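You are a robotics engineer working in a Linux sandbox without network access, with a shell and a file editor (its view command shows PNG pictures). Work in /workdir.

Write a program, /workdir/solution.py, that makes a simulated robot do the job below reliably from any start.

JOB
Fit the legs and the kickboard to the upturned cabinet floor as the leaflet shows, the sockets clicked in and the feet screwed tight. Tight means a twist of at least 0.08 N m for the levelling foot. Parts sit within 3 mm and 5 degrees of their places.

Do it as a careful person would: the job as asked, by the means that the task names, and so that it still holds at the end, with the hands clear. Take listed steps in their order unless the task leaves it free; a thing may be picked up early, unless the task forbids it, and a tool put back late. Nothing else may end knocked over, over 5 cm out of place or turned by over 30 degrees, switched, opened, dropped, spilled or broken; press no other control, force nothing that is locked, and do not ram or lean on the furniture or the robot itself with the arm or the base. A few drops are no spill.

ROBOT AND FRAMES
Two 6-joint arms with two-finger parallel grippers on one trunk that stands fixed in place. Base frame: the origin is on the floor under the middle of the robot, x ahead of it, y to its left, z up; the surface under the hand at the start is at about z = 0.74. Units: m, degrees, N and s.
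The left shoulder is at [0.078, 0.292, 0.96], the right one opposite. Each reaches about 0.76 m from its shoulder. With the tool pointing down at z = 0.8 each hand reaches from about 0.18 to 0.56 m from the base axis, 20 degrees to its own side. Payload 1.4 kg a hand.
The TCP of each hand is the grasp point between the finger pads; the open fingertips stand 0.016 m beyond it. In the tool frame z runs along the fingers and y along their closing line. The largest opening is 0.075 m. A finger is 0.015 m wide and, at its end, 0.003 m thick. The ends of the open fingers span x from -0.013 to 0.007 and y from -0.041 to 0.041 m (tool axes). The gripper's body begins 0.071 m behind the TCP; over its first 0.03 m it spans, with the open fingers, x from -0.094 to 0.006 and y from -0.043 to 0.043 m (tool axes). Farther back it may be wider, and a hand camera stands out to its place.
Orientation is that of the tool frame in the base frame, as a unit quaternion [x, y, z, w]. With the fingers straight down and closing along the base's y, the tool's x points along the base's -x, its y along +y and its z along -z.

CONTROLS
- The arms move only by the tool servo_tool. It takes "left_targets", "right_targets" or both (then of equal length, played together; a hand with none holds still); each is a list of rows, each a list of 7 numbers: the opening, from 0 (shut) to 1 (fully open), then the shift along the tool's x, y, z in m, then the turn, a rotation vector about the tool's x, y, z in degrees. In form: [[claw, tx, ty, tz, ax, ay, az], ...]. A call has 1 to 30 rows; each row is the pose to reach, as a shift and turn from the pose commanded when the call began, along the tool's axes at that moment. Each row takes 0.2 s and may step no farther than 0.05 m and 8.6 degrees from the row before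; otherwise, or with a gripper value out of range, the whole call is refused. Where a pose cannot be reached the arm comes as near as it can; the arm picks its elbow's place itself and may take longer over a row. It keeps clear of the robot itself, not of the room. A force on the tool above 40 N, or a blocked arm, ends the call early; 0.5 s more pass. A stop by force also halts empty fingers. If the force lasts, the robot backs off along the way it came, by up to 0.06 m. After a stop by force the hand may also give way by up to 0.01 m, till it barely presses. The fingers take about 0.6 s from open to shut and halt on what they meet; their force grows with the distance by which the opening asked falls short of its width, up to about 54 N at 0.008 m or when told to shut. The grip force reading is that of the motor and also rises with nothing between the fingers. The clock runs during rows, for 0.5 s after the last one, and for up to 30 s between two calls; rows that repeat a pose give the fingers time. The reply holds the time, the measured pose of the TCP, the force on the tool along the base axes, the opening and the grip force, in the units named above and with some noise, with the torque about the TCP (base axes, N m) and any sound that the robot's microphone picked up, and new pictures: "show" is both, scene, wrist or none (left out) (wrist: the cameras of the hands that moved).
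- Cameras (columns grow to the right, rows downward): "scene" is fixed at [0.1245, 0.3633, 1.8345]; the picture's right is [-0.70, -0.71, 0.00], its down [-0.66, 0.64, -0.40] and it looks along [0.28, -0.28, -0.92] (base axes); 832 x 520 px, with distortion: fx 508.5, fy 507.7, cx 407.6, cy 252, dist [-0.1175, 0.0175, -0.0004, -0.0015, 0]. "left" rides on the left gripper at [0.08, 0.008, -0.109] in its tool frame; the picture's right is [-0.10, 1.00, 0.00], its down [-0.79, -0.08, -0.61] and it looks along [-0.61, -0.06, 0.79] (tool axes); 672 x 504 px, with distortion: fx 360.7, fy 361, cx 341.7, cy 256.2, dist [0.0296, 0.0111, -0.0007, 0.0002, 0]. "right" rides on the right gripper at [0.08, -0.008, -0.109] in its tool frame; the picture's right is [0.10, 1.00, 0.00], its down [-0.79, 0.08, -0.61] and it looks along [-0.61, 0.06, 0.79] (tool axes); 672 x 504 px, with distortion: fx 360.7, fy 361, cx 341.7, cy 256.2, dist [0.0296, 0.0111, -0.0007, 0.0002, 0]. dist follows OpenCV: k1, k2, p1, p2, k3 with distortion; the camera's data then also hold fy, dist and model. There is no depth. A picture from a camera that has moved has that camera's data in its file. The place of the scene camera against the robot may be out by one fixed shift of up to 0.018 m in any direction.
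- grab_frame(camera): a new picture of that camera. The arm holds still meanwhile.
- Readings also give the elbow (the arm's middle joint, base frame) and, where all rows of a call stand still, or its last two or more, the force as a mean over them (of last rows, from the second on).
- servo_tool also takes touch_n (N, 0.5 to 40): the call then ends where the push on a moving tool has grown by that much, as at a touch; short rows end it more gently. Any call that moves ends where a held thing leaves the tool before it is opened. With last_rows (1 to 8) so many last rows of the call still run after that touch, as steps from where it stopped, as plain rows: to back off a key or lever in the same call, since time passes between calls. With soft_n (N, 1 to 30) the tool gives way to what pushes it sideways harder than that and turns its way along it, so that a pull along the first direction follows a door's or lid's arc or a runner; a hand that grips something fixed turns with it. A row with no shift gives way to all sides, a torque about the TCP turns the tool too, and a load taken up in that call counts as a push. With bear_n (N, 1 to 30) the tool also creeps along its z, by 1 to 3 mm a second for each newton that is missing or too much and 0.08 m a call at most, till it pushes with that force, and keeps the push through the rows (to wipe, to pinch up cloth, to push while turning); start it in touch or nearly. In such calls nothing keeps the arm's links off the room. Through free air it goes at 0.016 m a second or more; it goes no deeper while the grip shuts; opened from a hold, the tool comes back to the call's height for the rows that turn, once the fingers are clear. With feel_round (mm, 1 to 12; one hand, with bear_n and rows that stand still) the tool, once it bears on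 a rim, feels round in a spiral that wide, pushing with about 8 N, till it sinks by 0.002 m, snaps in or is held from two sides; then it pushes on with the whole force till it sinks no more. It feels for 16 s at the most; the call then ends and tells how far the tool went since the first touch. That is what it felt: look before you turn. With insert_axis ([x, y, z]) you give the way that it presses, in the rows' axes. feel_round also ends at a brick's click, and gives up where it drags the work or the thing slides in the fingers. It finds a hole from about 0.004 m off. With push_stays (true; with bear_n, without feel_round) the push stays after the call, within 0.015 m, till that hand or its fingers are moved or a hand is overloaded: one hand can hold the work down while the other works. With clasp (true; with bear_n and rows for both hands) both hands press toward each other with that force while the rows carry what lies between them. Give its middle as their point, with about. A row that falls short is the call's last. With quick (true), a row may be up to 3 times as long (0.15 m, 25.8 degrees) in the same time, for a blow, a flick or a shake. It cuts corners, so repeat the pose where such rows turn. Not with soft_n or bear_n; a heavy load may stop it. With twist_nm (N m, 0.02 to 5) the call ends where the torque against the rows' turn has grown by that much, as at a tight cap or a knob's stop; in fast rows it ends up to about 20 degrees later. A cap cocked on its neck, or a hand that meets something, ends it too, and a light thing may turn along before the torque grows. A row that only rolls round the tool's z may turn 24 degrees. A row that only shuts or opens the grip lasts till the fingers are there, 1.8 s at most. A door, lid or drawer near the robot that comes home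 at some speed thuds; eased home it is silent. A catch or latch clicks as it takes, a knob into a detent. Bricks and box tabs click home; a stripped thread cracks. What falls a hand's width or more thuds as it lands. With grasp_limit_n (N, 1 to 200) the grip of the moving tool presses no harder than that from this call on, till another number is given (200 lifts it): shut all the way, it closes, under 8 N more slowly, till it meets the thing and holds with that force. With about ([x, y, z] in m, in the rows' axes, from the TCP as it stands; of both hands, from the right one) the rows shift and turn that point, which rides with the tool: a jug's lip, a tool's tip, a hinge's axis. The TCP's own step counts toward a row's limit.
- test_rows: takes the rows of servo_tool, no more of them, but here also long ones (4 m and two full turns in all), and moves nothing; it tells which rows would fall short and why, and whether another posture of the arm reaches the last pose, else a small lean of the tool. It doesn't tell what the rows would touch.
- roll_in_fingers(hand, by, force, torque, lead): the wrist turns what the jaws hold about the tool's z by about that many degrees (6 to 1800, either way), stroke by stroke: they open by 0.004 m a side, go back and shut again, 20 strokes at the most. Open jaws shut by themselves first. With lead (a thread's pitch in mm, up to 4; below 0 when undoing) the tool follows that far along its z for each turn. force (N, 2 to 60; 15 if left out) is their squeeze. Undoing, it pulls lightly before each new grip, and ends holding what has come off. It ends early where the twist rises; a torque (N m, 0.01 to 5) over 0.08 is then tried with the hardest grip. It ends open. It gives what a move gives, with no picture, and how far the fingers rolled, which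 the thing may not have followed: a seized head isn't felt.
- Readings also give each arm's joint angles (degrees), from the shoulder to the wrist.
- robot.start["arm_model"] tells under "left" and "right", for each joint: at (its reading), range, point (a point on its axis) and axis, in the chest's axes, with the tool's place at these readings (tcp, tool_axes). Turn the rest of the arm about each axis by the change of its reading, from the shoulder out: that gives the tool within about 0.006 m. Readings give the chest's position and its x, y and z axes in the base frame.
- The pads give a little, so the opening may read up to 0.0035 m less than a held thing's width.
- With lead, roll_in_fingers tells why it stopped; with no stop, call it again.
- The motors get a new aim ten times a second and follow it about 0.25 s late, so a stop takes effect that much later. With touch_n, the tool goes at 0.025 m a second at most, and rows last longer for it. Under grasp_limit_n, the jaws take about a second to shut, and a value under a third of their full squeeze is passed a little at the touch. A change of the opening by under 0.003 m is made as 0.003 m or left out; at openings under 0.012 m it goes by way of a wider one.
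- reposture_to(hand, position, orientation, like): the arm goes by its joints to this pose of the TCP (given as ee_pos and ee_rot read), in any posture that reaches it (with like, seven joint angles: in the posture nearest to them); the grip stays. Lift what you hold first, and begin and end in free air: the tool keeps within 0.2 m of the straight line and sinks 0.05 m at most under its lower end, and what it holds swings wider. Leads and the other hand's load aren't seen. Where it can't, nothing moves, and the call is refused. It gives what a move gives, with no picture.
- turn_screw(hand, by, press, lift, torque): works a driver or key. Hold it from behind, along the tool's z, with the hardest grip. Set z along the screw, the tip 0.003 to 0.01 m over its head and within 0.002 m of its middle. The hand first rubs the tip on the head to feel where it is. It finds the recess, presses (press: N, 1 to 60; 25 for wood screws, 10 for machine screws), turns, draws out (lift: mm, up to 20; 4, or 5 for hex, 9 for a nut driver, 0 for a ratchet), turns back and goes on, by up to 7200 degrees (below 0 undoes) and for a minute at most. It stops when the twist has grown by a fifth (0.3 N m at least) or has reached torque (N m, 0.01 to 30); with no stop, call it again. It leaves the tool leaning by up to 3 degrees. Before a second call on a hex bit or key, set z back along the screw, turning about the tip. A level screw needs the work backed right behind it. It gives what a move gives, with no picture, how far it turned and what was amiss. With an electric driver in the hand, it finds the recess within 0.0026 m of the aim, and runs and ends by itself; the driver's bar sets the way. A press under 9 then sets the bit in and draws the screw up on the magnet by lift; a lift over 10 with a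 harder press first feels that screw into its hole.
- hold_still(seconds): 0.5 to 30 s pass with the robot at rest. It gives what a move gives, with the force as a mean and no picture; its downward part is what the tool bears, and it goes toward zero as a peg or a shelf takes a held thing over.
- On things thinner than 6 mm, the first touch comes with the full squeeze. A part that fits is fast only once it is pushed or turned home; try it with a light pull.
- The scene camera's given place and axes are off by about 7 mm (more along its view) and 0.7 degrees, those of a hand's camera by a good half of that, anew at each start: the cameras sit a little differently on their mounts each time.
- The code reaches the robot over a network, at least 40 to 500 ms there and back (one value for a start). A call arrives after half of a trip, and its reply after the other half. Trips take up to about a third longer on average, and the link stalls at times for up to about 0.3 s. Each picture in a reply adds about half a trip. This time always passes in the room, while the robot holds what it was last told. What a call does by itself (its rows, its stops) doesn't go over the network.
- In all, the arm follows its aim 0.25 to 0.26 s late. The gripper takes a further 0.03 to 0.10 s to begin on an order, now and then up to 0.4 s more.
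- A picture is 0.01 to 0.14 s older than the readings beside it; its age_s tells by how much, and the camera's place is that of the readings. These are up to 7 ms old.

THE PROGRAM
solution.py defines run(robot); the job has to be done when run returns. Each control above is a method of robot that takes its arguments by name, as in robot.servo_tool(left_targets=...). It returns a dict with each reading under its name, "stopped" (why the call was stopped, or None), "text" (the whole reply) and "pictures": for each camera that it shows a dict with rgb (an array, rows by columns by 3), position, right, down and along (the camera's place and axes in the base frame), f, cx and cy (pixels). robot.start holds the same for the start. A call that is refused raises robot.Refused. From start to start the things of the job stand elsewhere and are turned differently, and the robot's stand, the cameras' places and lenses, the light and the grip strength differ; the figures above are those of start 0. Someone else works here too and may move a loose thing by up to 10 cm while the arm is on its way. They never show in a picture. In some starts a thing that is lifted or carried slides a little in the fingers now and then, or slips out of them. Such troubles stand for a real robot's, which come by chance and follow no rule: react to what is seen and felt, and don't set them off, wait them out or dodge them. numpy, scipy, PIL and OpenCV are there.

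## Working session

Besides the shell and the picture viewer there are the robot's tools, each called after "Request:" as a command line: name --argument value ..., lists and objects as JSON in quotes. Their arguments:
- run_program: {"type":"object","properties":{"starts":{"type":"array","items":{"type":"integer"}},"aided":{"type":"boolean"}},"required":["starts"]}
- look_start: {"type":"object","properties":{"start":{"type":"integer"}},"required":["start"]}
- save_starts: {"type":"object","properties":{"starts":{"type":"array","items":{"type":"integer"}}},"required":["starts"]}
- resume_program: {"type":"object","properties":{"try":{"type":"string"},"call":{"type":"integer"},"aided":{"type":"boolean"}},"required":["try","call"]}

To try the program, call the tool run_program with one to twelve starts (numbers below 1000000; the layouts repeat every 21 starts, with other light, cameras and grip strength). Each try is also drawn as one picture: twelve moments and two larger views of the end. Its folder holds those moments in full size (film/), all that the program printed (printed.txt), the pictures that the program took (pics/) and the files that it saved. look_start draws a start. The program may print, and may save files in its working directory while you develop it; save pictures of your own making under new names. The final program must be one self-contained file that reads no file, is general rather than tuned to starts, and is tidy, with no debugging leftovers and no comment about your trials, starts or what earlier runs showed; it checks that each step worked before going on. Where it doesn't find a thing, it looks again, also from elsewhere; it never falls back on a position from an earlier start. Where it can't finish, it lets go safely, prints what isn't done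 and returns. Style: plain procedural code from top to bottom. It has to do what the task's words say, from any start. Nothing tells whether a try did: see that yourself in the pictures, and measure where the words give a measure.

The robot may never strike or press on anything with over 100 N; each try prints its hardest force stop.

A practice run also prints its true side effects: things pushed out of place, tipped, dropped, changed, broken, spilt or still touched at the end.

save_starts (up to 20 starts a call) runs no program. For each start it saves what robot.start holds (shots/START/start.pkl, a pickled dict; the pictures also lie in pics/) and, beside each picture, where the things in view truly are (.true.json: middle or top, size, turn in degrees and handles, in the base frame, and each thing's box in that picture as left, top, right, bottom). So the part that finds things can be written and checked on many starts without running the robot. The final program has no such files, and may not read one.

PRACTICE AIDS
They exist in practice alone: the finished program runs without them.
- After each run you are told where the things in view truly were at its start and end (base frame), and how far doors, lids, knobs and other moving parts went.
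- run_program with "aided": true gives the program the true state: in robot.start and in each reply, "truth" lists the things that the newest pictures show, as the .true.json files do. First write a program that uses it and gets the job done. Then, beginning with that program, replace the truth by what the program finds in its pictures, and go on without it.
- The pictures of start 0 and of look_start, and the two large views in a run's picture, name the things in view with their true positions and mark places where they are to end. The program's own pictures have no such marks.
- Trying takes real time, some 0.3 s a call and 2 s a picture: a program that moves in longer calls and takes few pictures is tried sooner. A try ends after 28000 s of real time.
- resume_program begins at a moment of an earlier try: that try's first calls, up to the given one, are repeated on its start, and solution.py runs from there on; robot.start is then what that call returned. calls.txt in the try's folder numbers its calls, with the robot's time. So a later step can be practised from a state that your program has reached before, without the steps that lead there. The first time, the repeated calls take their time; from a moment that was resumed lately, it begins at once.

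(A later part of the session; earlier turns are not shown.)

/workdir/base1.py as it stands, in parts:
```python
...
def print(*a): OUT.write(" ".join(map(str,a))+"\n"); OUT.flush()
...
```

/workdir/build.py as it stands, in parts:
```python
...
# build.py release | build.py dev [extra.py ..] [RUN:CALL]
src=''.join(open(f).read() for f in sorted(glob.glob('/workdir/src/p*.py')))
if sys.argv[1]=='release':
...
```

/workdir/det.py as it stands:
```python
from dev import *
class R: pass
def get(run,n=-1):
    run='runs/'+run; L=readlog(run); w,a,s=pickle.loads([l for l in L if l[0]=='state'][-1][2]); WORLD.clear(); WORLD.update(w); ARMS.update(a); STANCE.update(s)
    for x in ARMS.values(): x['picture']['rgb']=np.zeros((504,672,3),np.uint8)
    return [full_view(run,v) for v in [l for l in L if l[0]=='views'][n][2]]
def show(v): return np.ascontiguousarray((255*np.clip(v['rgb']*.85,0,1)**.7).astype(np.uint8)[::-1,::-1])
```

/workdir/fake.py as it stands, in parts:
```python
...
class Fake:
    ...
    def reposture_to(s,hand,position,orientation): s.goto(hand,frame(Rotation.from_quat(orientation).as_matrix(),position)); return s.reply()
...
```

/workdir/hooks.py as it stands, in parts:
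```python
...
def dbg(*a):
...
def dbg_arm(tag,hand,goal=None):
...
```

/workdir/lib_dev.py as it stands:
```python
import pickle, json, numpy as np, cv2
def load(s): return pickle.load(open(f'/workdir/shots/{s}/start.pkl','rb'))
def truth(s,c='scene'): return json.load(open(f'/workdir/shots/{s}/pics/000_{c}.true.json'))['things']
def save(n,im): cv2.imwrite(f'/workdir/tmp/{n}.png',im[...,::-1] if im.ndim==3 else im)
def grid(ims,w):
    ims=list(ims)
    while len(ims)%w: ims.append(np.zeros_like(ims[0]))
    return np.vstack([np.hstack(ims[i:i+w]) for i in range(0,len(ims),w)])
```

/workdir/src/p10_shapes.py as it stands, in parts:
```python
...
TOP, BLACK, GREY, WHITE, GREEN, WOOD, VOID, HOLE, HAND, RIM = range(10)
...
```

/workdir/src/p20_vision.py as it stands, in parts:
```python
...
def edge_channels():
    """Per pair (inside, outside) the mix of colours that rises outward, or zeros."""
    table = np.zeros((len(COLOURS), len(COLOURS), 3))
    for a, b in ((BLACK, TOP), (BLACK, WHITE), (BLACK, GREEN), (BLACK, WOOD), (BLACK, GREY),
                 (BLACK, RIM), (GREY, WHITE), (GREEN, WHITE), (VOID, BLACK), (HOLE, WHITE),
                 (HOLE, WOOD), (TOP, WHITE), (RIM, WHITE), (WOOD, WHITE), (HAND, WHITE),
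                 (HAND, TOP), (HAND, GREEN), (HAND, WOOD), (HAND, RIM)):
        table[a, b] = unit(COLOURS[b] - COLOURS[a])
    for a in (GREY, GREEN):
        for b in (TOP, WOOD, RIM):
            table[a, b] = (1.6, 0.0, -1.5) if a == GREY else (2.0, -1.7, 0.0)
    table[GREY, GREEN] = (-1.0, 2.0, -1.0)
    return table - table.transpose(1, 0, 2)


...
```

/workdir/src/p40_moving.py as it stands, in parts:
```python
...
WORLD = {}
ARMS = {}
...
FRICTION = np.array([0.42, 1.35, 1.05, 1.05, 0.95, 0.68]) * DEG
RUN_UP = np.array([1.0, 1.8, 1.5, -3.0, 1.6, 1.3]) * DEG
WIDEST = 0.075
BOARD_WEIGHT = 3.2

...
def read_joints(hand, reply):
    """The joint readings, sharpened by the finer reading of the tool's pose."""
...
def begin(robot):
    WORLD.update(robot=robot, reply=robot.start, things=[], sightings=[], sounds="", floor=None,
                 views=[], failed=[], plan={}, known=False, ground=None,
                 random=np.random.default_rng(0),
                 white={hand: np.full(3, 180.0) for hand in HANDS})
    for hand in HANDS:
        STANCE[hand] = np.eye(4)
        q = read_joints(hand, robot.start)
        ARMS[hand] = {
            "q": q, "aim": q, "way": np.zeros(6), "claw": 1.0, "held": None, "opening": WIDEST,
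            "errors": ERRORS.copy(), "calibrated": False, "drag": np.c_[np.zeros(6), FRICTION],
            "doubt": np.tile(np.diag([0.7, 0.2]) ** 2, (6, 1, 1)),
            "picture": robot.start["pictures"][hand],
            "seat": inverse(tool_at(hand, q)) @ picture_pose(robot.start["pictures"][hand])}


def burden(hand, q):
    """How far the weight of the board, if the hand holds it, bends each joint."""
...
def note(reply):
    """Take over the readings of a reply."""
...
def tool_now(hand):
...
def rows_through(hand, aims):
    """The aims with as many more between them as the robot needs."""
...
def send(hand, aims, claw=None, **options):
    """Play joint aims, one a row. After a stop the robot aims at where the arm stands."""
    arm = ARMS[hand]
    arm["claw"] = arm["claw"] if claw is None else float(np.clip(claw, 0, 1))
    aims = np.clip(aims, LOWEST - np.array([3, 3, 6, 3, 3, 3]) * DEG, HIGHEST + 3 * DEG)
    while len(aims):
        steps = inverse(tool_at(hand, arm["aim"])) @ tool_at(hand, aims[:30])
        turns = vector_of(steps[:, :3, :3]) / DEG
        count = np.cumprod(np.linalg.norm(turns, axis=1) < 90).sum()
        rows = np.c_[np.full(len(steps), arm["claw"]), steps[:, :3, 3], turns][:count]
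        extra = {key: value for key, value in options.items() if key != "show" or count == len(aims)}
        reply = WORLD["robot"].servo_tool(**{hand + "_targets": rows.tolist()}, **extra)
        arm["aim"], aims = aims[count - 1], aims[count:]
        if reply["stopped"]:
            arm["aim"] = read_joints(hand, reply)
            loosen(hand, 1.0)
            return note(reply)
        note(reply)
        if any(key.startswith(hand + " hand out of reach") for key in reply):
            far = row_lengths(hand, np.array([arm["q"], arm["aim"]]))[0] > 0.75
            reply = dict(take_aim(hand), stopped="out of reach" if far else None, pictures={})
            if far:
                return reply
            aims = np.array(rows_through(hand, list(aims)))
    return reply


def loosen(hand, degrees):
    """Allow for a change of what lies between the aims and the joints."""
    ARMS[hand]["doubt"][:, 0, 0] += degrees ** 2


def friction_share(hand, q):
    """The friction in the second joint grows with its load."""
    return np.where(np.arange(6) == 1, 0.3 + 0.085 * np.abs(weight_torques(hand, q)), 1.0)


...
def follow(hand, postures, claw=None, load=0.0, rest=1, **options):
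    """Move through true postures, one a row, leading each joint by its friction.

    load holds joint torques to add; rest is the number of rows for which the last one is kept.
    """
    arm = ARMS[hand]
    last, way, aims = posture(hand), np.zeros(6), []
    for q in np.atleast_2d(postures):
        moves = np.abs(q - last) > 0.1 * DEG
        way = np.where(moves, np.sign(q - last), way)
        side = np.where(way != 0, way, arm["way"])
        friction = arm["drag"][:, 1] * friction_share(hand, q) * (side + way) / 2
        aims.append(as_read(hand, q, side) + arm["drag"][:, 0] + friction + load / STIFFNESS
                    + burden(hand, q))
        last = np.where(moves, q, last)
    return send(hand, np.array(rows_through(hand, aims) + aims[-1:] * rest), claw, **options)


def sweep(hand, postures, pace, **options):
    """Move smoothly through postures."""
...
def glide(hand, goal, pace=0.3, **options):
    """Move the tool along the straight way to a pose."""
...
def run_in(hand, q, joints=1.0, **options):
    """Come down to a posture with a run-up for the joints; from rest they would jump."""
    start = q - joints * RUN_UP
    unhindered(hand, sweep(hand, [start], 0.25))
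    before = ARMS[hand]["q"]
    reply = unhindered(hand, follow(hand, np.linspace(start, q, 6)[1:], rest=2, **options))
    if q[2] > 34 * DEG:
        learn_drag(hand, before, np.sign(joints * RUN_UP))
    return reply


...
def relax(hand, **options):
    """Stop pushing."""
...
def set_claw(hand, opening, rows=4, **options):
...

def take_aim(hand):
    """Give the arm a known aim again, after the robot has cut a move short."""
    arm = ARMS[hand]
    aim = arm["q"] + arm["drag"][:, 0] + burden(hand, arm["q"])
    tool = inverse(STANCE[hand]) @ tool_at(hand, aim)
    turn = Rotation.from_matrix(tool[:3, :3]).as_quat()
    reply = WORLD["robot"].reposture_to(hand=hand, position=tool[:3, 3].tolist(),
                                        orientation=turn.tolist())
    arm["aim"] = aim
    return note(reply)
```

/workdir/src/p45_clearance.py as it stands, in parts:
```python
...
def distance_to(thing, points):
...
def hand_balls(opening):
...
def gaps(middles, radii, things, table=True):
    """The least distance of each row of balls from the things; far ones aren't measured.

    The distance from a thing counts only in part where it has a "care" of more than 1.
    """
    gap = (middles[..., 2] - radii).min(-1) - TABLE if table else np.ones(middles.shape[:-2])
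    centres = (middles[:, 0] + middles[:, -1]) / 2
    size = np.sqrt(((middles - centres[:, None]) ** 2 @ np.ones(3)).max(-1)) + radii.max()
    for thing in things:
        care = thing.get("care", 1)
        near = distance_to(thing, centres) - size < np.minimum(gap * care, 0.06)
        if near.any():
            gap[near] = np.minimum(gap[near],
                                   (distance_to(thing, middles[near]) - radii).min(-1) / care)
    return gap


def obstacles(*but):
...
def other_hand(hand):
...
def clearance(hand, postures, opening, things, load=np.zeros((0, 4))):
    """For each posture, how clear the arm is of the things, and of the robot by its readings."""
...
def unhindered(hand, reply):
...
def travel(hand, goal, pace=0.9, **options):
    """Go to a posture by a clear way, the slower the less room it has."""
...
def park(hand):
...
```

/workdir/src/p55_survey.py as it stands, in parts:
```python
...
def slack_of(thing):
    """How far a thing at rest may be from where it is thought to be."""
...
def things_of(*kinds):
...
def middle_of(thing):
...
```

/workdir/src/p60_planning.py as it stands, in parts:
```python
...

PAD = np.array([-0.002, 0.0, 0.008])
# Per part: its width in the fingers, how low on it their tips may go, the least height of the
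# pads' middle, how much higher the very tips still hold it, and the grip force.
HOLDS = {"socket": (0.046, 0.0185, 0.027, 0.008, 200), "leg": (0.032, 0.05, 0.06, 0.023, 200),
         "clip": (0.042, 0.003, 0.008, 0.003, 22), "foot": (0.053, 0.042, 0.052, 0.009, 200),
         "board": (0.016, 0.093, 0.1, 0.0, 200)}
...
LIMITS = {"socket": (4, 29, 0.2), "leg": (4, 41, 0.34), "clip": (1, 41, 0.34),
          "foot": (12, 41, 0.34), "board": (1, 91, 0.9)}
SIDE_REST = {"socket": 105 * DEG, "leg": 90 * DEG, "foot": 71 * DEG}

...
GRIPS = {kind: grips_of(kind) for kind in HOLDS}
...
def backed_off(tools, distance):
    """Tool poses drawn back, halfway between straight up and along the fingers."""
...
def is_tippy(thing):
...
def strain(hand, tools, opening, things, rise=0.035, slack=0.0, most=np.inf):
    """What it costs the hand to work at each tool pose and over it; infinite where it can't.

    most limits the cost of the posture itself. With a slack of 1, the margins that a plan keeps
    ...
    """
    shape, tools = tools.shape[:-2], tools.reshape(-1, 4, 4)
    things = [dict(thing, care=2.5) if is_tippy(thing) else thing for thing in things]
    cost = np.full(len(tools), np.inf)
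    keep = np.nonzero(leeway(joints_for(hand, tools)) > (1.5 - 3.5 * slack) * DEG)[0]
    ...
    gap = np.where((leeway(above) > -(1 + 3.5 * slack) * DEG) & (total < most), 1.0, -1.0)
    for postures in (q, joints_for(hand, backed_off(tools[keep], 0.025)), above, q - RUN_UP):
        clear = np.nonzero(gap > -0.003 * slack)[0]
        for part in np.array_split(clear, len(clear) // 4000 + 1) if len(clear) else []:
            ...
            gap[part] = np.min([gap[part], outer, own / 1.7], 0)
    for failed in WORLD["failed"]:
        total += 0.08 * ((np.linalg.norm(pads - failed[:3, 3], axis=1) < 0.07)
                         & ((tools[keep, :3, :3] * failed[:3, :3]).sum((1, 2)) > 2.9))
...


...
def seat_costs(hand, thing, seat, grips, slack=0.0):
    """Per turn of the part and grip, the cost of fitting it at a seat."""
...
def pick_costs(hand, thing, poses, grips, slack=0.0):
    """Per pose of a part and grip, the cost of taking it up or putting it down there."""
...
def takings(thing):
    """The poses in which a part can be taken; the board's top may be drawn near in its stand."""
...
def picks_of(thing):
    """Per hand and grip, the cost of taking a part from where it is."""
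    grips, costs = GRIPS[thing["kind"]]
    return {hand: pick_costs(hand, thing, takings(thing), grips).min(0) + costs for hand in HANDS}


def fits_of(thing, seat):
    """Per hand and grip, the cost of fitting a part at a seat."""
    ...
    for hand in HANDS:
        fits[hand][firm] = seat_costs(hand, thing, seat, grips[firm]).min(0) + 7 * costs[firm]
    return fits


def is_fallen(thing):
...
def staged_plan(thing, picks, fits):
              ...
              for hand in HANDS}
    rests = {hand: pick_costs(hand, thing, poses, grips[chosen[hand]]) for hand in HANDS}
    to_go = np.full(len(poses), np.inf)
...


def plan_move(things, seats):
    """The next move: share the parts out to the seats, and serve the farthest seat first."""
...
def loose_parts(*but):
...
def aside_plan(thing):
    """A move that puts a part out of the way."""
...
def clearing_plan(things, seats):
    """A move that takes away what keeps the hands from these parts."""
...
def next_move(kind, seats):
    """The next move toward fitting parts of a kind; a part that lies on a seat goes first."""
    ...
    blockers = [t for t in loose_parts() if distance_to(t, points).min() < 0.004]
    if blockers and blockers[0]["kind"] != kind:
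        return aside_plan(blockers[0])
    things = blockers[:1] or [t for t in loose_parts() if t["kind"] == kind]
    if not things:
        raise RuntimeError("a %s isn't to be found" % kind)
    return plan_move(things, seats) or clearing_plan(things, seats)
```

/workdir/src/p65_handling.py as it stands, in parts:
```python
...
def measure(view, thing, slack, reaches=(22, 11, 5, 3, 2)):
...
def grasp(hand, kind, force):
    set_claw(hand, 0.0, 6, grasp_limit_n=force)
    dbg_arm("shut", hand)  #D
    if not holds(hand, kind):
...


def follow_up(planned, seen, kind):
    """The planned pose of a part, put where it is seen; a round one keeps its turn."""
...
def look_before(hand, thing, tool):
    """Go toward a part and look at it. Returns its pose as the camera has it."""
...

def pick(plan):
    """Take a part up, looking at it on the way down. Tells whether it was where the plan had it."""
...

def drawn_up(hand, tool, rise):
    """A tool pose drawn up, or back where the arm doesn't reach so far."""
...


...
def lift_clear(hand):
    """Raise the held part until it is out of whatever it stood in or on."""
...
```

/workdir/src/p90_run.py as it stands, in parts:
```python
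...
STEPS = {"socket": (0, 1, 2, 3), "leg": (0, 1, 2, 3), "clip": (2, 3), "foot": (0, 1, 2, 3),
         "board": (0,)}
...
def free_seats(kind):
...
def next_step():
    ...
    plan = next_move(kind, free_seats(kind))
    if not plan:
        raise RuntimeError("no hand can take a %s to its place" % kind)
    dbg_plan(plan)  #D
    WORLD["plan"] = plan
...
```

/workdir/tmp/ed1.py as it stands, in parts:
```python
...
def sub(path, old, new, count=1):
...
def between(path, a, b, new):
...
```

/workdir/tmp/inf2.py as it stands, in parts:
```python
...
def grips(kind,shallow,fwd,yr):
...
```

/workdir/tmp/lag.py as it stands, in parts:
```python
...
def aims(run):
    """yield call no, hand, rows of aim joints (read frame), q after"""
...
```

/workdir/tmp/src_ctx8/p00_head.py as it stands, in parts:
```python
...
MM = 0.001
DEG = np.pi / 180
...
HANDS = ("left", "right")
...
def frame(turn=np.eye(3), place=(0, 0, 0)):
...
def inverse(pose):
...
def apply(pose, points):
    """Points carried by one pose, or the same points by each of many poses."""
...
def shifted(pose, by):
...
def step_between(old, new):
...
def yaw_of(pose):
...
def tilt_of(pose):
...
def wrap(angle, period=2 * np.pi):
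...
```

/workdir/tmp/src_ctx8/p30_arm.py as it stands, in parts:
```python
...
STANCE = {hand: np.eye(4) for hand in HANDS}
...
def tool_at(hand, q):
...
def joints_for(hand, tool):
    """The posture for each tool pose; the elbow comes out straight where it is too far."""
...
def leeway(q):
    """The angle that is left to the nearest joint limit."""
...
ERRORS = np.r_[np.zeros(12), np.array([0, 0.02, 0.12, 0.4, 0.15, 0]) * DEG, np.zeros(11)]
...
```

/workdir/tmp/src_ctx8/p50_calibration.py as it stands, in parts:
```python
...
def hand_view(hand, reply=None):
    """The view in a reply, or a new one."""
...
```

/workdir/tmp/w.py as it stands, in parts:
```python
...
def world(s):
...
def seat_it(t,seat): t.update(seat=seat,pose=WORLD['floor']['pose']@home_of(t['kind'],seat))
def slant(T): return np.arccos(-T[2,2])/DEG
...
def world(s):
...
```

```bash
cd /workdir && cp -r src tmp/src_ctx9 && cat > tmp/e.py <<'E'
from ed1 import *
S='/workdir/src/'
# chroma channel
sub(S+'p20_vision.py','''(BLACK, RIM), (GREY, WHITE), (GREEN, WHITE), (VOID, BLACK), (HOLE, WHITE),
                 (HOLE, WOOD), (TOP, WHITE), (RIM, WHITE), (WOOD, WHITE), (HAND, WHITE),
                 (HAND, TOP), (HAND, GREEN), (HAND, WOOD), (HAND, RIM)):''','''(BLACK, RIM), (GREY, WHITE), (VOID, BLACK), (HOLE, WHITE), (HOLE, WOOD),
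                 (TOP, WHITE), (RIM, WHITE), (WOOD, WHITE), (HAND, WHITE), (HAND, TOP),
                 (HAND, GREEN), (HAND, WOOD), (HAND, RIM)):''')
sub(S+'p20_vision.py','''    table[GREY, GREEN] = (-1.0, 2.0, -1.0)
''','''    table[GREY, GREEN] = (-1.0, 2.0, -1.0)
    table[GREEN, WHITE] = (1.6, -2.6, 1.0)
''')
# resync
M=S+'p40_moving.py'
sub(M,'''views=[], failed=[], plan={}, known=False, ground=None,''','''views=[], failed=[], plan={}, known=False, ground=None, slack=0.0,''')
sub(M,'''            "q": q, "aim": q, "way": np.zeros(6), "claw": 1.0, "held": None, "opening": WIDEST,
            "errors": ERRORS.copy(), "calibrated": False, "drag": np.c_[np.zeros(6), FRICTION],
''','''            "q": q, "aim": q, "sure": False, "way": np.zeros(6), "claw": 1.0, "held": None,
            "opening": WIDEST, "errors": ERRORS.copy(), "calibrated": False,
            "drag": np.c_[np.zeros(6), FRICTION],
''')
sub(M,'''    """Play joint aims, one a row. After a stop the robot aims at where the arm stands."""''',
'''    """Play joint aims, one a row.

    The robot's own aim isn't sure after a stop, a nearly straight elbow or a joint at its limit.
    """''')
sub(M,'''HIGHEST + 3 * DEG)
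    while len(aims):''','''HIGHEST + 3 * DEG)
    arm["sure"] &= aims[:, 2].min() > STRAIGHT and leeway(aims).min() > 0
    while len(aims):''')
sub(M,'''            arm["aim"] = read_joints(hand, reply)
            loosen(hand, 1.0)
''','''            arm["aim"], arm["sure"] = read_joints(hand, reply), False
''')
between(M,'def loosen(','def friction_share','')
sub(M,'''WIDEST = 0.075
''','''STRAIGHT = 42 * DEG
WIDEST = 0.075
''')
sub(M,'''    return send(hand, np.array(rows_through(hand, aims) + aims[-1:] * rest), claw, **options)''',
'''    rest += 3 * (aims[-1][2] < STRAIGHT)
    return send(hand, np.array(rows_through(hand, aims) + aims[-1:] * rest), claw, **options)''')
sub(M,'''    start = q - joints * RUN_UP
    unhindered(hand, sweep(hand, [start], 0.25))
''','''    start = q - joints * RUN_UP
    if not ARMS[hand]["sure"]:
        take_aim(hand)
    unhindered(hand, sweep(hand, [start], 0.25))
''')
s=open(M).read(); s=s[:s.index('def take_aim')]+'''def take_aim(hand):
    """Give the arm a known aim again, where it stands."""
    arm, robot = ARMS[hand], WORLD["robot"]
    aim = arm["q"] + arm["drag"][:, 0] + burden(hand, arm["q"])
    tool = inverse(STANCE[hand]) @ tool_at(hand, aim)
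    try:
        reply = robot.reposture_to(hand=hand, position=tool[:3, 3].tolist(),
                                   orientation=Rotation.from_matrix(tool[:3, :3]).as_quat().tolist(),
                                   like=np.insert(aim / DEG, 2, 0).tolist())
    except robot.Refused:
        dbg("take_aim refused", (aim / DEG).round())  #D
        return WORLD["reply"]
    dbg("resync", hand[0], ((arm["aim"] - aim) / DEG).round(1), ((read_joints(hand, reply) - arm["q"]) / DEG).round(1))  #D
    arm["aim"], arm["sure"] = aim, True
    return note(reply)


'''
open(M,'w').write(s)
sub(M,'''            reply = dict(take_aim(hand), stopped="out of reach" if far else None, pictures={})''','''            arm["aim"] = arm["q"]
            reply = dict(take_aim(hand), stopped="out of reach" if far else None, pictures={})''')
# margins
C=S+'p45_clearance.py'
sub(C,'''    The distance from a thing counts only in part where it has a "care" of more than 1.
''','''    A thing marked as tippy has a margin round it, and beyond that its distance counts by half.
''')
sub(C,'''        care = thing.get("care", 1)
        near = distance_to(thing, centres) - size < np.minimum(gap * care, 0.06)
        if near.any():
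            gap[near] = np.minimum(gap[near],
                                   (distance_to(thing, middles[near]) - radii).min(-1) / care)
''','''        margin, care = (0.005, 2) if thing.get("tippy") else (0, 1)
        near = distance_to(thing, centres) - size - margin < np.clip(gap * care, 0, 0.06)
        if near.any():
            apart = (distance_to(thing, middles[near]) - radii).min(-1) - margin
            gap[near] = np.min([gap[near], apart, apart / care], 0)
''')
P=S+'p60_planning.py'
sub(P,'''"foot": 71 * DEG}''','''"foot": 88 * DEG}''')
sub(P,'''    things = [dict(thing, care=2.5) if is_tippy(thing) else thing for thing in things]
''','''    things = [dict(thing, tippy=is_tippy(thing)) for thing in things]
''')
sub(P,'''    for postures in (q, joints_for(hand, backed_off(tools[keep], 0.025)), above, q - RUN_UP):
''','''    backed = joints_for(hand, backed_off(tools[keep], 0.025))
    for postures in (q, backed, above, backed - RUN_UP):
''')
sub(P,'''    for failed in WORLD["failed"]:
''','''    for board in (thing for thing in things if thing["kind"] == "board"):
        total += 0.3 * (distance_to(board, apply(tools[keep], SIGHT_LINE)).min(-1) < 0.003)
    for failed in WORLD["failed"]:
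''')
sub(P,'''PAD = np.array([-0.002, 0.0, 0.008])
''','''PAD = np.array([-0.002, 0.0, 0.008])
SIGHT_LINE = np.linspace((0.08, 0.0, -0.13), PAD, 12)
''')
sub(P,'''    return {hand: pick_costs(hand, thing, takings(thing), grips).min(0) + costs for hand in HANDS}''',
'''    return {hand: pick_costs(hand, thing, takings(thing), grips, WORLD["slack"]).min(0) + costs
            for hand in HANDS}''')
sub(P,'''        fits[hand][firm] = seat_costs(hand, thing, seat, grips[firm]).min(0) + 7 * costs[firm]''',
'''        fits[hand][firm] = (seat_costs(hand, thing, seat, grips[firm], WORLD["slack"] / 2).min(0)
                            + 7 * costs[firm])''')
sub(P,'''    rests = {hand: pick_costs(hand, thing, poses, grips[chosen[hand]]) for hand in HANDS}''',
'''    rests = {hand: pick_costs(hand, thing, poses, grips[chosen[hand]], WORLD["slack"] / 2)
             for hand in HANDS}''')
sub(P,'''    if blockers and blockers[0]["kind"] != kind:
        return aside_plan(blockers[0])
    things = blockers[:1] or [t for t in loose_parts() if t["kind"] == kind]
    if not things:
        raise RuntimeError("a %s isn't to be found" % kind)
    return plan_move(things, seats) or clearing_plan(things, seats)
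''','''    things = blockers[:1] or [t for t in loose_parts() if t["kind"] == kind]
    if not things:
        raise RuntimeError("a %s isn't to be found" % kind)
    for WORLD["slack"] in (0.0, 0.5, 1.0):
        if things[0]["kind"] == kind:
            plan = plan_move(things, seats) or clearing_plan(things, seats)
        else:
            plan = aside_plan(things[0])
        if plan:
            return plan
    raise RuntimeError("no hand can take a %s to its place" % kind)
''')
sub(S+'p90_run.py','''    if not plan:
        raise RuntimeError("no hand can take a %s to its place" % kind)
''','')
H=S+'p65_handling.py'
sub(H,'''    set_claw(hand, 0.0, 6, grasp_limit_n=force)
''','''    relax(hand, claw=0.0, rest=5, grasp_limit_n=force)
''')
between(H,'def pick(plan):','def drawn_up','''def poised(kind, grip):
    """The least distance by which a hand is backed off from a grip to be clear over the part."""
    balls, distances = hand_balls(0.0), np.arange(0.012, 0.055, 0.004)
    thing = {"kind": kind, "pose": inverse(grip)}
    middles = apply(backed_off(np.eye(4), distances[:, None]), balls[:, :3])
    return distances


def come_over(hand, thing, grip):
    """Poise the open fingers just over a part. Returns its pose as the camera has it from there."""
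    kind, seen = thing["kind"], thing["pose"]
    balls, distances = hand_balls(0.0), np.arange(0.012, 0.055, 0.004)[:, None]
    middles = apply(backed_off(seen @ grip, distances), balls[:, :3])
    back = distances[((distance_to(thing, middles) - balls[:, 3]).min(1) < 0.003).sum() - 1]
    for allowed in (0.002, 0.003, 0.004):
        tool = backed_off(follow_up(thing["pose"], seen, kind) @ grip, back)
        reply = run_in(hand, joints_for(hand, tool), show="none" if kind == "board" else "wrist")
        if kind != "board":
            fit = measure(hand_view(hand, reply), dict(thing, pose=seen), slack_of(thing) / 2,
                          (10, 5, 3, 2))
            seen = fit["pose"] if fit["share"] > 0.75 and fit["count"] > 30 else seen
        tool = backed_off(follow_up(thing["pose"], seen, kind) @ grip, back)
        dbg_arm("poised", hand, tool)  #D
        if abs((inverse(tool) @ tool_now(hand))[1, 3]) < allowed:
            break
    return seen


def pick(plan):
    """Take a part up, looking at it on the way down. Tells whether it was where the plan had it."""
    hand, thing, grip = plan["hand"], plan["thing"], plan["grip"]
    kind, planned, poses = thing["kind"], thing["pose"], takings(thing)
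    taken = poses[pick_costs(hand, thing, poses, grip[None], WORLD["slack"])[:, 0].argmin()]
    park(other_hand(hand))
    seen = look_before(hand, thing, taken @ grip)
    thing["pose"] = frame(seen[:3, :3], (*seen[:2, 3], planned[2, 3]))
    change = step_between(planned, thing["pose"])
    turned = abs(wrap(change[5], 2 * np.pi / LIMITS[kind][0])) > 12 * DEG
    if np.linalg.norm(change[:3]) > 0.007 or tilt_of(inverse(planned) @ seen) > 7 * DEG or (
            turned and kind != "foot" and not is_fallen(thing)):
        return False
    if kind == "board":
        seen = shifted(taken, change[:3])
        travel(hand, joints_for(hand, backed_off(seen @ grip, 0.04)))
    grip = inverse(seen) @ follow_up(planned, seen, kind) @ grip
    seen = come_over(hand, dict(thing, pose=seen), grip)
    for allowed in (0.0025, 0.003, 0.004):
        glide(hand, tool, 0.12, rest=2)
    grasp(hand, kind, HOLDS[kind][4])
    held = inverse(tool_now(hand)) @ seen
    held[1, 3] -= apply(held, apply(grip, PAD))[1]
    ARMS[hand]["held"] = {"thing": thing, "grip": held}
    lift_clear(hand)
    return True


''')
E
echo
```

```text
(no output)
```

```bash
cd /workdir && python3 - <<'E'
s=open('tmp/e.py').read()
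a=s.index("between(H,'def pick(plan):'")
s=s[:a]+"""between(H,'def pick(plan):','def drawn_up','''def look_again(hand, reply, thing):
    \"\"\"The pose of a part between the fingers, if the camera shows it well; else as it was.\"\"\"
    if thing["kind"] == "board":
        return thing["pose"]
    fit = measure(hand_view(hand, reply), thing, slack_of(thing) / 2, (10, 5, 3, 2))
    return fit["pose"] if fit["share"] > 0.75 and fit["count"] > 30 else thing["pose"]


def reach_round(hand, thing, planned, grip):
    \"\"\"Line the open fingers up just over a part, and bring them down beside it.\"\"\"
    kind = thing["kind"]
    tool = follow_up(planned, thing["pose"], kind) @ grip
    balls, backs = hand_balls(0.0), np.arange(0.012, 0.055, 0.004)[:, None]
    gap = distance_to(thing, apply(backed_off(tool, backs), balls[:, :3])) - balls[:, 3]
    back = backs[(gap[:-1].min(1) < 0.003).sum()]
    for allowed in (0.002, 0.003, 0.004):
        reply = run_in(hand, joints_for(hand, backed_off(tool, back)), show="wrist")
        thing["pose"] = look_again(hand, reply, thing)
        tool = follow_up(planned, thing["pose"], kind) @ grip
        dbg_arm("poised %.0f" % (back[0] / MM), hand, backed_off(tool, back))  #D
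        if abs((inverse(backed_off(tool, back)) @ tool_now(hand))[1, 3]) < allowed:
            break
    for allowed in (0.003, 0.004, 0.005):
        reply = unhindered(hand, glide(hand, tool, 0.12, rest=2, show="wrist"))
        thing["pose"] = look_again(hand, reply, thing)
        tool = follow_up(planned, thing["pose"], kind) @ grip
        dbg_arm("at grasp", hand, tool)  #D
        if np.linalg.norm((inverse(tool) @ tool_now(hand))[:3, 3] * (1, 0.6, 1)) < allowed:
            break


def pick(plan):
    \"\"\"Take a part up, looking at it on the way down. Tells whether it was where the plan had it.\"\"\"
    hand, thing, grip = plan["hand"], plan["thing"], plan["grip"]
    kind, planned, poses = thing["kind"], thing["pose"], takings(thing)
    taken = poses[pick_costs(hand, thing, poses, grip[None], WORLD["slack"])[:, 0].argmin()]
    park(other_hand(hand))
    seen = look_before(hand, thing, taken @ grip)
    thing["pose"] = frame(seen[:3, :3], (*seen[:2, 3], planned[2, 3]))
    change = step_between(planned, thing["pose"])
    turned = abs(wrap(change[5], 2 * np.pi / LIMITS[kind][0])) > 12 * DEG
    if np.linalg.norm(change[:3]) > 0.007 or tilt_of(inverse(planned) @ seen) > 7 * DEG or (
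            turned and kind != "foot" and not is_fallen(thing)):
        return False
    if kind == "board":
        seen = shifted(taken, change[:3])
        travel(hand, joints_for(hand, backed_off(seen @ grip, 0.04)))
    sighted = dict(thing, pose=seen)
    reach_round(hand, sighted, planned, grip)
    grasp(hand, kind, HOLDS[kind][4])
    held = inverse(tool_now(hand)) @ sighted["pose"]
    held[1, 3] -= apply(held, apply(grip, PAD))[1]
    ARMS[hand]["held"] = {"thing": thing, "grip": held}
    lift_clear(hand)
    return True


''')
F=S+'p70_fitting.py'
sub(F,'''        if reply["stopped"] and height - sink[reached] < 0.005:
''','''        if height - sink[reached] < (0.005 if reply["stopped"] else 0.001):
''')
B=S+'p80_board.py'
sub(B,'''    return miss[:, 2].max() < 0.004 and np.abs(miss[:, 1]).max() < 0.003''','''    return miss[:, 2].max() < 0.004 and np.abs(miss[:, 1]).max() < 0.0055''')
"""
open('tmp/e.py','w').write(s)
E
cd tmp && python3 e.py && cd .. && grep -n "loosen" src/*.py; cat build.py; cat fake.py | head -70
```

```text
import sys,glob,re,pickle,base64
# build.py release | build.py dev [extra.py ..] [RUN:CALL]
src=''.join(open(f).read() for f in sorted(glob.glob('/workdir/src/p*.py')))
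if sys.argv[1]=='release':
    src=''.join(l for l in src.splitlines(True) if not l.rstrip().endswith('#D')).rstrip()+'\n'
else:
    src+='\n'+open('/workdir/hooks.py').read()
    for a in sys.argv[2:]:
        if a.startswith('W:'):
            _,w,n=a.split(':'); src+='\n_STATE=(%d,%r)\n'%(int(n),base64.b64encode(open(f'/workdir/tmp/world{w}.pkl','rb').read()))
        elif ':' in a:
            run,n=a.split(':'); f=open(f'/workdir/runs/{run}/log.pkl','rb')
            while True:
                l=pickle.load(f)
                if l[0]=='state' and l[1]==int(n): break
            src+='\n_STATE=(%d,%r)\n'%(l[1],base64.b64encode(l[2]))
        else: src+='\n'+open(a).read()
    src+='\nrun=_logged(run)\n'
compile(src,'solution.py','exec'); open('/workdir/solution.py','w').write(src); print(len(src.splitlines()),'lines')
"""Kinematic stand-in for the robot, for logic tests: python3 fake.py START [START..] runs solution.py"""
import sys, os, runpy, pickle, numpy as np, cv2
sys.path.insert(0,'/workdir')
import dev as D
from dev import *
from lib_dev import load, truth
KINDS={'cabinet leg':'leg','leg socket':'socket','levelling foot':'foot','plinth clip':'clip','cabinet floor':'floor','green kickboard':'board'}
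NAMES={v:k for k,v in KINDS.items()}
def things_of(s):
    out=[]
    for t in truth(s):
        k=KINDS[t['name']]; T=frame(rot_z(t['yaw']*DEG),[*t['centre'][:2],t['foot_top_z'][0]])
        if k=='floor': T[2,3]=.756
        if k=='board': T=T@frame(place=(0,.0045,0))
        if k=='clip': T=T@frame(place=(0,-.0115,0))
        out.append({'kind':k,'pose':T})
    return out
class Refused(Exception): pass
class Fake:
    Refused=Refused
    def __init__(s,n):
        s.r0=load(n); s.things=things_of(n); s.rng=np.random.default_rng(n); s.clock=0.; s.turned={}; s.heard=None
        s.q={h:read_joints(h,s.r0) for h in HANDS}; s.cmd={h:tool_at(h,s.q[h]) for h in HANDS}
        s.off={h:s.rng.normal(0,1.*DEG,6) for h in HANDS}; s.open={h:.075 for h in HANDS}; s.held={h:None for h in HANDS}
        s.X={h:inverse(s.cmd[h])@picture_pose(s.r0['pictures'][h]) for h in HANDS}; s.way={h:np.zeros(6) for h in HANDS}
        s.start=s.reply(['scene','left','right'])
    def true(s,h): return tool_at(h,s.q[h]+s.off[h]+joint_error(h,s.q[h],s.way[h],ERRORS))
    def pic(s,c):
        p=dict(s.r0['pictures'][c]); p['dist']=np.zeros(5); own=[]
        if c=='scene': T=picture_pose(p)
        else:
            R=tool_at(c,s.q[c])@s.X[c]; T=s.true(c)@s.X[c]; p.update(position=R[:3,3],right=R[:3,0],down=R[:3,1],along=R[:3,2]); own=hand_things(s.true(c),s.open[c])
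        H,W=p['rgb'].shape[:2]; v=make_view(p,T,1); im=np.zeros((2*H,2*W,3),np.uint8); im[:]=COLOURS[TOP]*190
        fl=[t for t in s.things if t['kind']=='floor'][0]; items=[]
        for t in floor_things(fl['pose'])+[t for t in s.things if t is not fl]+own:
            for pc in SHAPES.get(t['kind'],[]):
                P=apply(inverse(T)@t['pose'],pc['points'])
                if P[:,2].max()<.02: continue
                if P[:,2].min()<.02:
                    E=apply(inverse(T)@t['pose'],pc['edges']); E=E[(E[:,0,2]-.02)*(E[:,1,2]-.02)<0]
                    P=np.vstack([P[P[:,2]>=.02],E[:,0]+(E[:,1]-E[:,0])*((.02-E[:,0,2])/(E[:,1,2]-E[:,0,2]))[:,None]])
                d=np.linalg.norm(apply(t['pose'],pc['middle'])-T[:3,3])
                if t['kind'] in('floor','holes'): d={RIM:30,WHITE:20,HOLE:10}[pc['material']]
                if t['kind']=='board' and pc['material']==BLACK: d=np.linalg.norm(apply(t['pose'],(0,0,.057))-T[:3,3])+(1e-4 if apply(inverse(t['pose']),T[:3,3])[1]>0 else -1e-4)
                items.append((d,to_pixels(v,P[:,:2]/P[:,2:]),pc['material']))
        for d,U,m in sorted(items,key=lambda a:-a[0]):
            cv2.fillConvexPoly(im,cv2.convexHull(np.round(np.clip(U*2+.5,-2e4,2e4)*16).astype(np.int32)),(COLOURS[m]*190).tolist(),8,4)
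        p['rgb']=cv2.GaussianBlur(cv2.resize(im,(W,H),interpolation=cv2.INTER_AREA),(0,0),.7); return p
    def reply(s,cams=()):
        r={'stopped':None,'text':'','clock':s.clock,'pictures':{c:s.pic(c) for c in cams}}
        if s.heard: r['heard']=s.heard; s.heard=None
        for h in HANDS:
            T=tool_at(h,s.q[h]); r.update({h+'_ee_pos':T[:3,3].round(4),h+'_ee_rot':Rotation.from_matrix(T[:3,:3]).as_quat().round(3),h+'_joint angles':np.insert(s.q[h]/DEG,2,0).round(1),h+'_opening':s.open[h],h+'_grasp_force':50. if s.held[h] else 0.,h+'_wrist_force':[0,0,0],h+'_mean force':[0,0,0],h+'_wrist_torque':[0,0,0]})
        r['truth']=[{'name':NAMES[t['kind']],'centre':apply(t['pose'],{'clip':(0,.0115,0),'board':(0,-.0045,0)}.get(t['kind'],(0,0,0))).round(3).tolist(),'foot_top_z':[round(t['pose'][2,3],3),0],'yaw':round(yaw_of(t['pose'])/DEG),'tilt':round(tilt_of(t['pose'])/DEG)} for t in s.things if t['kind'] in NAMES]
        return r
    def grab_frame(s,camera): return {'pictures':{camera:s.pic(camera)}}
    def hold_still(s,seconds): s.clock+=seconds; return s.reply()
    def goto(s,h,T):
        c=joints_for(h,T); s.cmd[h]=T
        if np.abs(tool_at(h,c)-T).max()>1e-4 or leeway(c)<-6.5*DEG: print('FAKE out of reach',h,c/DEG)
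        old=s.q[h]; s.q[h]=np.clip(s.q[h],c-FRICTION,c+FRICTION); s.way[h]=np.tanh(3*(c-s.q[h])/FRICTION)
        if s.held[h]:
            t=s.held[h][0]; was=t['pose']; P=s.true(h)@s.held[h][1]; fl=[t for t in s.things if t['kind']=='floor'][0]['pose']; loc=apply(inverse(fl),was[:3,3])
            low=.756 if abs(loc[0])<.17 and abs(loc[1])<.12 else .74
            if t['kind'] in FITS and np.linalg.norm(SEATS[:,:2]-loc[:2],axis=1).min()<.004: low=.756+FITS[t['kind']][0]+(max(0,.016-s.turned.get(id(t),0)*.004/2/np.pi) if t['kind']=='foot' else 0)
            if P[2,3]<low-1e-4 and was[2,2]>.9:
                if t['kind']=='foot' and low>.8:
                    d=-wrap(yaw_of(P)-yaw_of(was)); d=min(d,4*2*np.pi-s.turned.get(id(t),0)); s.turned[id(t)]=s.turned.get(id(t),0)+d; was=frame(rot_z(-d)@was[:3,:3],was[:3,3])
                if t['kind']=='socket' and low<.75 and low>.741 and not t.get('snapped') and P[2,3]<low-.01: t['snapped']=True; s.heard='snap'
                P=frame(was[:3,:3],(*was[:2,3],low)); q=joints_for(h,P@inverse(s.held[h][1])); s.q[h]=q-s.off[h]-joint_error(h,q-s.off[h],s.way[h],ERRORS)
```

```bash
cd /workdir && export OMP_NUM_THREADS=1 OPENBLAS_NUM_THREADS=1; sed -i 's/(0.005 if reply\["stopped"\] else 0.001)/(0.005 if reply["stopped"] else 0.002)/' src/p70_fitting.py && cat > tmp/pl.py <<'E'
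from w import *
for s in map(int,sys.argv[1:]):
    world(s); t0=time.time(); out=''; WORLD['slack']=0.
    for kind in STEPS:
        for k in range(12):
            seats=free_seats(kind); loose=[t for t in things_of(kind) if 'seat' not in t]
            if not seats or not loose: break
            try: p=next_move(kind,seats)
            except RuntimeError:
                out+=' !!%s%s'%(kind,[(middle_of(t)[:2]/MM).round().tolist() for t in loose])
                for t,x in zip(loose,seats): seat_it(t,x)
                break
            t=p['thing']; T=t['pose']@p['grip']; G=GRIPS[t['kind']]; c=G[1][np.abs(G[0]-p['grip']).sum((1,2)).argmin()]
            out+=' %s%s%s/%.0f%s%s'%(t['kind'][0],p['hand'][0].upper(),p['seat'] if p['seat'] is not None else '_' if p['pose'][2,2]>.9 else '~',slant(T),'' if not c else '*%.0f'%(100*c),'' if not WORLD['slack'] else '(S%.1f)'%WORLD['slack'])
            if p['seat'] is None: t['pose']=p['pose']
            else: seat_it(t,p['seat'])
            if t['kind']=='board' and p['seat'] is None: out+=str((p['pose'][:2,3]/MM).round())+'%.0f'%(yaw_of(p['pose'])/DEG)
    print(s,'%.0fs'%(time.time()-t0),out,flush=True)
E
cd tmp && (timeout 3000 python3 pl.py $(seq 0 20) > pl.out 2>&1 &) ; sleep 560; cat pl.out
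```

```text
0 41s  sL2/10 sL3/10 sL0/10 sL1/10 lL2/10 lL3/10 lL0/10 lL1/15 cL2/0 cR3/16 fL2/5 fR3/10 fR0/20 fR1/10 bL0/15
1 44s  sL2/10 sL3/27*6 sL0/10 sL_/50 sR1/10 lL2/10 lL3/10 lL0/10 lL1/15 cL2/0 cR_/28 cL3/12 fR3/15 fL0/20 fR1/10 bL_/15*1[510. 420.]15 fL2/40 bL0/12
2 33s  sL3/10 sL2/10 sL1/10 sL0/27*6 lL3/35 lL2/30 lL1/10 lL0/20 cL3/28 cR_/12*6 cL2/12 fR3/30 fL2/10 fR1/10 fR0/40 bL0/30*0
3 49s  sL2/10 sL_/45 sR3/10 sL0/10 sL1/10 lL2/10 lL3/40 lL0/35 lL1/10 cR_/12*6 cL2/12 cR3/12 fR_/45*14 fL2/10 fR3/15 fR0/35 fR1/10 bL0/48*2
4 40s  sL0/20 sL1/10 sL2/10 sL3/10 lL0/30 lL1/25 lL2/10 lL3/35 cR2/12 cR_/33*6 cL3/12 fR0/25 fR_/50 fL1/10 fR2/10 fL3/25 bL_/45*0[ 350. -220.]-60 bR0/12
5 53s  sL2/10 sL3/10 sL0/10 sL1/10 lL2/10 lL3/40 lL0/10 lL1/5 cR2/40 cR3/12 fL2/40 fR3/10 fR~/28 fL0/58 fR1/10 bL0/15*0
6 43s  sL3/20 sL2/10 sL1/10 sL0/10 lL_/75*6 lL3/35 lL2/10 lL1/10 lL0/10 cR3/20 cR_/33*9 cL2/12 fR3/25 fL2/15 fR1/10 fR0/40 bL0/39
7 41s  sL_/40 sR3/15 sL2/10 sL1/10 sL0/10 lL_/51*6 lL3/30 lL2/15 lL1/10 lL0/10 cR3/20 cR_/12*6 cL2/12 fR3/20 fL2/25 fR1/10 fL0/10 !!board[[661.0, 73.0]]
8 46s  sL3/10 sL2/10 sL1/10 sL0/25 lL3/10 lL2/10 lL1/30 lL0/10 cR3/12 cL2/0 fR3/10 fR~/50 fL2/48 fR1/10 fR0/25 bL0/15
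9 33s  sL3/10 sL2/15 sL_/35 sL1/10 sL0/10 lL3/10 lL2/40 lL1/30 lL0/10 cR3/24 cL2/28 fR3/30 fL2/20 fR1/10 fL0/25 bL0/15
10 41s  sL2/10 sL_/35 sR3/10 sL0/10 sL1/10 lL2/30 lL3/30 lL0/10 lL1/10 cR_/12*6 cL2/12 cR3/12 fL2/10 fR3/20 fL0/10 fR1/10 bL0/15
11 57s  sL3/20 sL2/10 sL1/10 sL0/10 lL3/25 lL2/15 lL1/10 lL0/10 cR3/4 fR_/10 cR_/12 cL2/8 fR3/10 fL_/6*14 fL2/10 fR1/10 fR0/10 bL0/15
```

```bash
cd /workdir && export OMP_NUM_THREADS=1 OPENBLAS_NUM_THREADS=1; sed -n 70,140p fake.py; sleep 400; tail -n +13 tmp/pl.out
```

```text
                P=frame(was[:3,:3],(*was[:2,3],low)); q=joints_for(h,P@inverse(s.held[h][1])); s.q[h]=q-s.off[h]-joint_error(h,q-s.off[h],s.way[h],ERRORS)
            t['pose']=s.true(h)@s.held[h][1]
    def reposture_to(s,hand,position,orientation): s.goto(hand,frame(Rotation.from_quat(orientation).as_matrix(),position)); return s.reply()
    def servo_tool(s,show=None,**k):
        moved=[]
        for h in HANDS:
            rows=k.get(h+'_targets')
            if not rows: continue
            moved.append(h); C=s.cmd[h]; last=C; assert 1<=len(rows)<=30
            for row in rows:
                T=C@frame(turn_of(np.array(row[4:])*DEG),row[1:4]); d=step_between(last,T); last=T
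                if np.linalg.norm(d[:3])>.05 or np.linalg.norm(d[3:])>8.6*DEG: raise Refused('step %s'%d)
                s.goto(h,T); s.clock+=.2; w=row[0]*.075
                if s.held[h] and w>s.open[h]: s.held[h]=None
                if not s.held[h]:
                    if w<s.open[h]:
                        for t in s.things:
                            wd={'socket':.045,'leg':.032,'clip':.04,'foot':.054,'board':.016}.get(t['kind'])
                            if wd and w<wd<s.open[h] and distance_to(t,apply(s.true(h),[(0,0,.01)]))[0]<0.001: s.held[h]=(t,inverse(s.true(h))@t['pose']); w=wd
                    s.open[h]=w
        s.clock+=.7
        return s.reply({'wrist':moved,'scene':['scene'],'both':moved+['scene']}.get(show,[]))
if __name__=='__main__':
    for n in map(int,sys.argv[1:]):
        d=f'/workdir/tmp/fake{n}'; os.system(f'rm -rf {d}; mkdir -p {d}'); os.chdir(d)
        runpy.run_path('/workdir/solution.py')['run'](Fake(n))
12 43s  sL2/10 sL3/15 sL0/10 sL1/10 lL2/10 lL_/55 lR3/10 lL0/35 lL1/25 cL2/20 cR3/12 fL2/15 fR3/15 fR0/25 fR1/10 bL0/24*0
13 42s  sL3/20 sL2/10 sL1/10 sL0/10 lL_/45*14 lL_/55 lL3/35 lL2/10 lL1/10 lL0/10 cR3/20 cR_/0*9 cL2/12 fR3/30 fL2/25 fR1/10 fR0/40 bR_/72*14[430. 420.]-135 bL0/9*0
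14 54s  sL3/25 sL2/10 sL1/10 sL0/10 lL_/70 lR3/10 lL2/10 lL_/60 lL1/10 lL0/25 cR3/16 cR2/24 fR3/10 fR2/30 fR1/10 fR0/33*6 bL0/30*0
15 58s  sL2/10 sL3/25 sL0/10 sL1/10 lL2/10 lR3/39*6 lL0/10 lL1/15 cR_/12*6 cL2/12 cR3/8 fR~/24 fR2/48 fR3/25 fR0/10 fR1/15 bR0/30*0
16 55s  sL2/10 sL3/25 sL0/10 sL1/10 lL2/10 lL_/55 lR3/10 lL_/50 lL0/10 lL1/10 cR_/24*6 cL2/12 cR3/12 fL2/20 fR3/10 fR0/20 fR1/10 bL0/30*0
17 46s  sL2/10 sL_/60 sR3/10 sL0/10 sL_/64*30(S0.5) sR1/10 lL2/10 lL3/35 lL0/10 lL1/15 cR2/32 cR3/12 fR2/35 fR3/10 fR0/20 fR1/10 bR0/48*2
18 43s  sL2/10 sL3/25 sL0/10 sL1/10 lL2/30 lL3/35 lL0/25 lL1/10 cL2/12 cR3/20 fL2/10 fR3/15 fR0/40 fR1/10 bL0/15
19 30s  sL3/20 sL2/10 sL1/10 sL0/10 lL3/40 lL2/15 lL1/10 lL0/10 cR3/12 cR2/40 fR3/10 fR1/10 fR0/35 bL0/48*2
20 51s  sL1/27*6 sL3/10 sL2/20 bL_/48*2(S1.0)[590. 300.]-75 sL_/55 sR0/10 lL1/10 lL_/69*6 lR0/10 lL3/10 lL2/10 cR3/28 cR2/12 fL1/40 fR0/35 fR3/35 fR2/10 bL0/18*1
```

```bash
cd /workdir && export OMP_NUM_THREADS=1 OPENBLAS_NUM_THREADS=1; sed -i 's/def reposture_to(s,hand,position,orientation):/def reposture_to(s,hand,position,orientation,like=None):/' fake.py; cat > tmp/q.py <<'E'
from w import *
world(7); WORLD['slack']=0.
for kind in STEPS:
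    if kind!='board':
        for t,x in zip(things_of(kind),STEPS[kind]): seat_it(t,x)
b=things_of('board')[0]; F=WORLD['floor']['pose']
print('board',b['pose'][:3,3],yaw_of(b['pose'])/DEG,tilt_of(b['pose'])/DEG,b['pose'][:3,2],'floor',F[:3,3],yaw_of(F)/DEG)
for t in WORLD['things']:
    if 'seat' not in t: print(t['kind'],t['pose'][:3,3].round(3),yaw_of(t['pose'])/DEG)
G,c=GRIPS['board']; ch=None
for sl in (0,.5,1):
    WORLD['slack']=sl; P=picks_of(b); Fi=fits_of(b,0)
    for h in HANDS: print(sl,h,np.isfinite(P[h]).sum(),np.isfinite(Fi[h]).sum(),np.isfinite(P[h]+Fi[h]).sum())
for h in HANDS:
    T=takings(b)[:,None]@G; q=joints_for(h,T); lw=leeway(q)/DEG
    idx=np.dstack(np.unravel_index(np.argsort(-lw,axis=None)[:400:25],lw.shape))[0]
    for i,k in idx:
        o,own=clearance(h,q[i,k][None],.045,obstacles(b))
        print(h,i,(apply(G[k],PAD)/MM).round(),'slant %.0f'%slant(T[i,k]),(q[i,k]/DEG).round(),'%.1f %.1f'%(o[0]/MM,own[0]/MM),P[h][k].round(2),Fi[h][k].round(2))
E
cd tmp && python3 q.py
```

```text
board [0.66 0.07 0.74] -90.78645048378026 0.10463191036472923 [0. 0. 1.] floor [0.46 0.07 0.76] -88.98669825122893
floor [0.46 0.07 0.76] -88.98669825122893
block [ 0.59 -0.24  0.74] -0.6734812048376957
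board [0.66 0.07 0.74] -90.78645048378026
stand [0.66 0.07 0.74] -90.78645048378026
leaflet [ 0.83 -0.11  0.74] 80.0
0 left 0 46 0
0 right 0 1 0
0.5 left 0 51 0
0.5 right 0 1 0
1 left 0 54 0
1 right 0 1 0
left 1 [ 40.   0. 105.] slant 33 [ 20.  78.  14.  74.  59. -68.] 25.8 86.5 inf inf
left 1 [ 70.   0. 104.] slant 30 [ 23.  78.  14.  74.  63. -65.] 13.2 86.2 inf inf
left 1 [ 90.   0. 104.] slant 24 [ 26.  78.  14.  76.  69. -63.] 13.2 86.1 inf inf
left 1 [-140.    0.  105.] slant 39 [  1.  78.  14.  86.  51. -90.] 23.1 87.3 inf inf
left 1 [120.   0. 105.] slant 36 [ 25.  79.  14.  69.  58. -61.] 4.0 84.2 inf inf
left 1 [ 90.   0. 105.] slant 33 [ 24.  78.  14.  72.  61. -63.] 9.4 85.4 inf inf
left 1 [ 20.   0. 103.] slant 15 [ 23.  77.  14.  81.  77. -68.] 28.0 87.4 inf inf
left 1 [-10.   0. 104.] slant 21 [ 18.  77.  14.  80.  71. -71.] 22.5 88.3 inf inf
left 1 [-110.    0.  103.] slant 18 [ 10.  77.  14.  84.  72. -80.] 8.9 90.0 inf inf
left 1 [ 70.   0. 104.] slant 21 [ 25.  78.  14.  77.  72. -64.] 14.1 86.6 inf inf
left 1 [-10.   0. 104.] slant 24 [ 18.  77.  14.  80.  68. -72.] 22.9 88.3 inf inf
left 1 [-70.   0. 105.] slant 42 [  7.  78.  14.  80.  48. -82.] 16.6 86.3 inf inf
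left 1 [-110.    0.  104.] slant 72 [  -3.   85.   14.   91.   18. -103.] 13.7 71.9 inf inf
left 2 [130.   0. 104.] slant 25 [ 30.  78.  14.  71.  71. -60.] -10.7 85.5 inf inf
left 2 [ 70.   0. 104.] slant 25 [ 25.  77.  14.  74.  70. -64.] 20.4 86.9 inf inf
left 1 [-80.   0. 104.] slant 39 [ 1. 83. 14. 81. 51. 90.] 19.3 76.0 inf inf
right 2 [100.  -0. 103.] slant 84 [ 10.  81.  38.  -2.  13. -32.] -27.6 80.3 inf inf
right 1 [120.  -0. 102.] slant 90 [  8.  88.  36. -34.   9.  -2.] -32.3 65.5 inf inf
right 0 [110.  -0. 102.] slant 90 [  9.  95.  21. -27.   9.   1.] -32.3 50.0 inf inf
right 1 [150.   0. 103.] slant 18 [ 22.  78.  14.  94. 107. 114.] 16.3 86.7 inf inf
right 1 [ 10.   0. 102.] slant 9 [ 31.  79.  14.  90.  99. 122.] -6.3 84.2 inf inf
right 2 [140.   0. 102.] slant 11 [ 21.  77.  14.  87. 100. 112.] 8.6 87.7 inf inf
right 2 [120.   0. 103.] slant 19 [ 25.  78.  14.  92. 108. 117.] -8.2 86.5 inf inf
right 2 [ 70.   0. 103.] slant 13 [ 28.  78.  14.  89. 103. 119.] -19.7 85.9 inf inf
right 1 [-60.   0. 101.] slant 4 [ 33.  80.  14.  83.  89. 124.] -6.3 82.4 inf inf
right 1 [120.   0. 101.] slant 3 [ 20.  78.  14.  86.  91. 111.] 0.8 86.4 inf inf
right 1 [140.   0. 102.] slant 7 [ 20.  78.  14.  89.  96. 111.] 12.9 87.2 inf inf
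right 1 [150.   0. 101.] slant 3 [ 17.  78.  14.  86.  91. 108.] 24.8 87.1 inf inf
right 1 [ 70.   0. 101.] slant 4 [ 25.  78.  14.  87.  94. 116.] -17.2 85.5 inf inf
right 2 [-30.   0. 103.] slant 19 [ 28.  80.  14.  72.  77. 120.] -18.6 80.7 inf inf
right 2 [130.   0. 103.] slant 16 [ 16.  79.  14.  78.  77. 107.] 24.0 85.0 inf inf
right 2 [-60.   0. 104.] slant 25 [ 30.  81.  14.  68.  72. 122.] -16.7 78.3 inf inf
```

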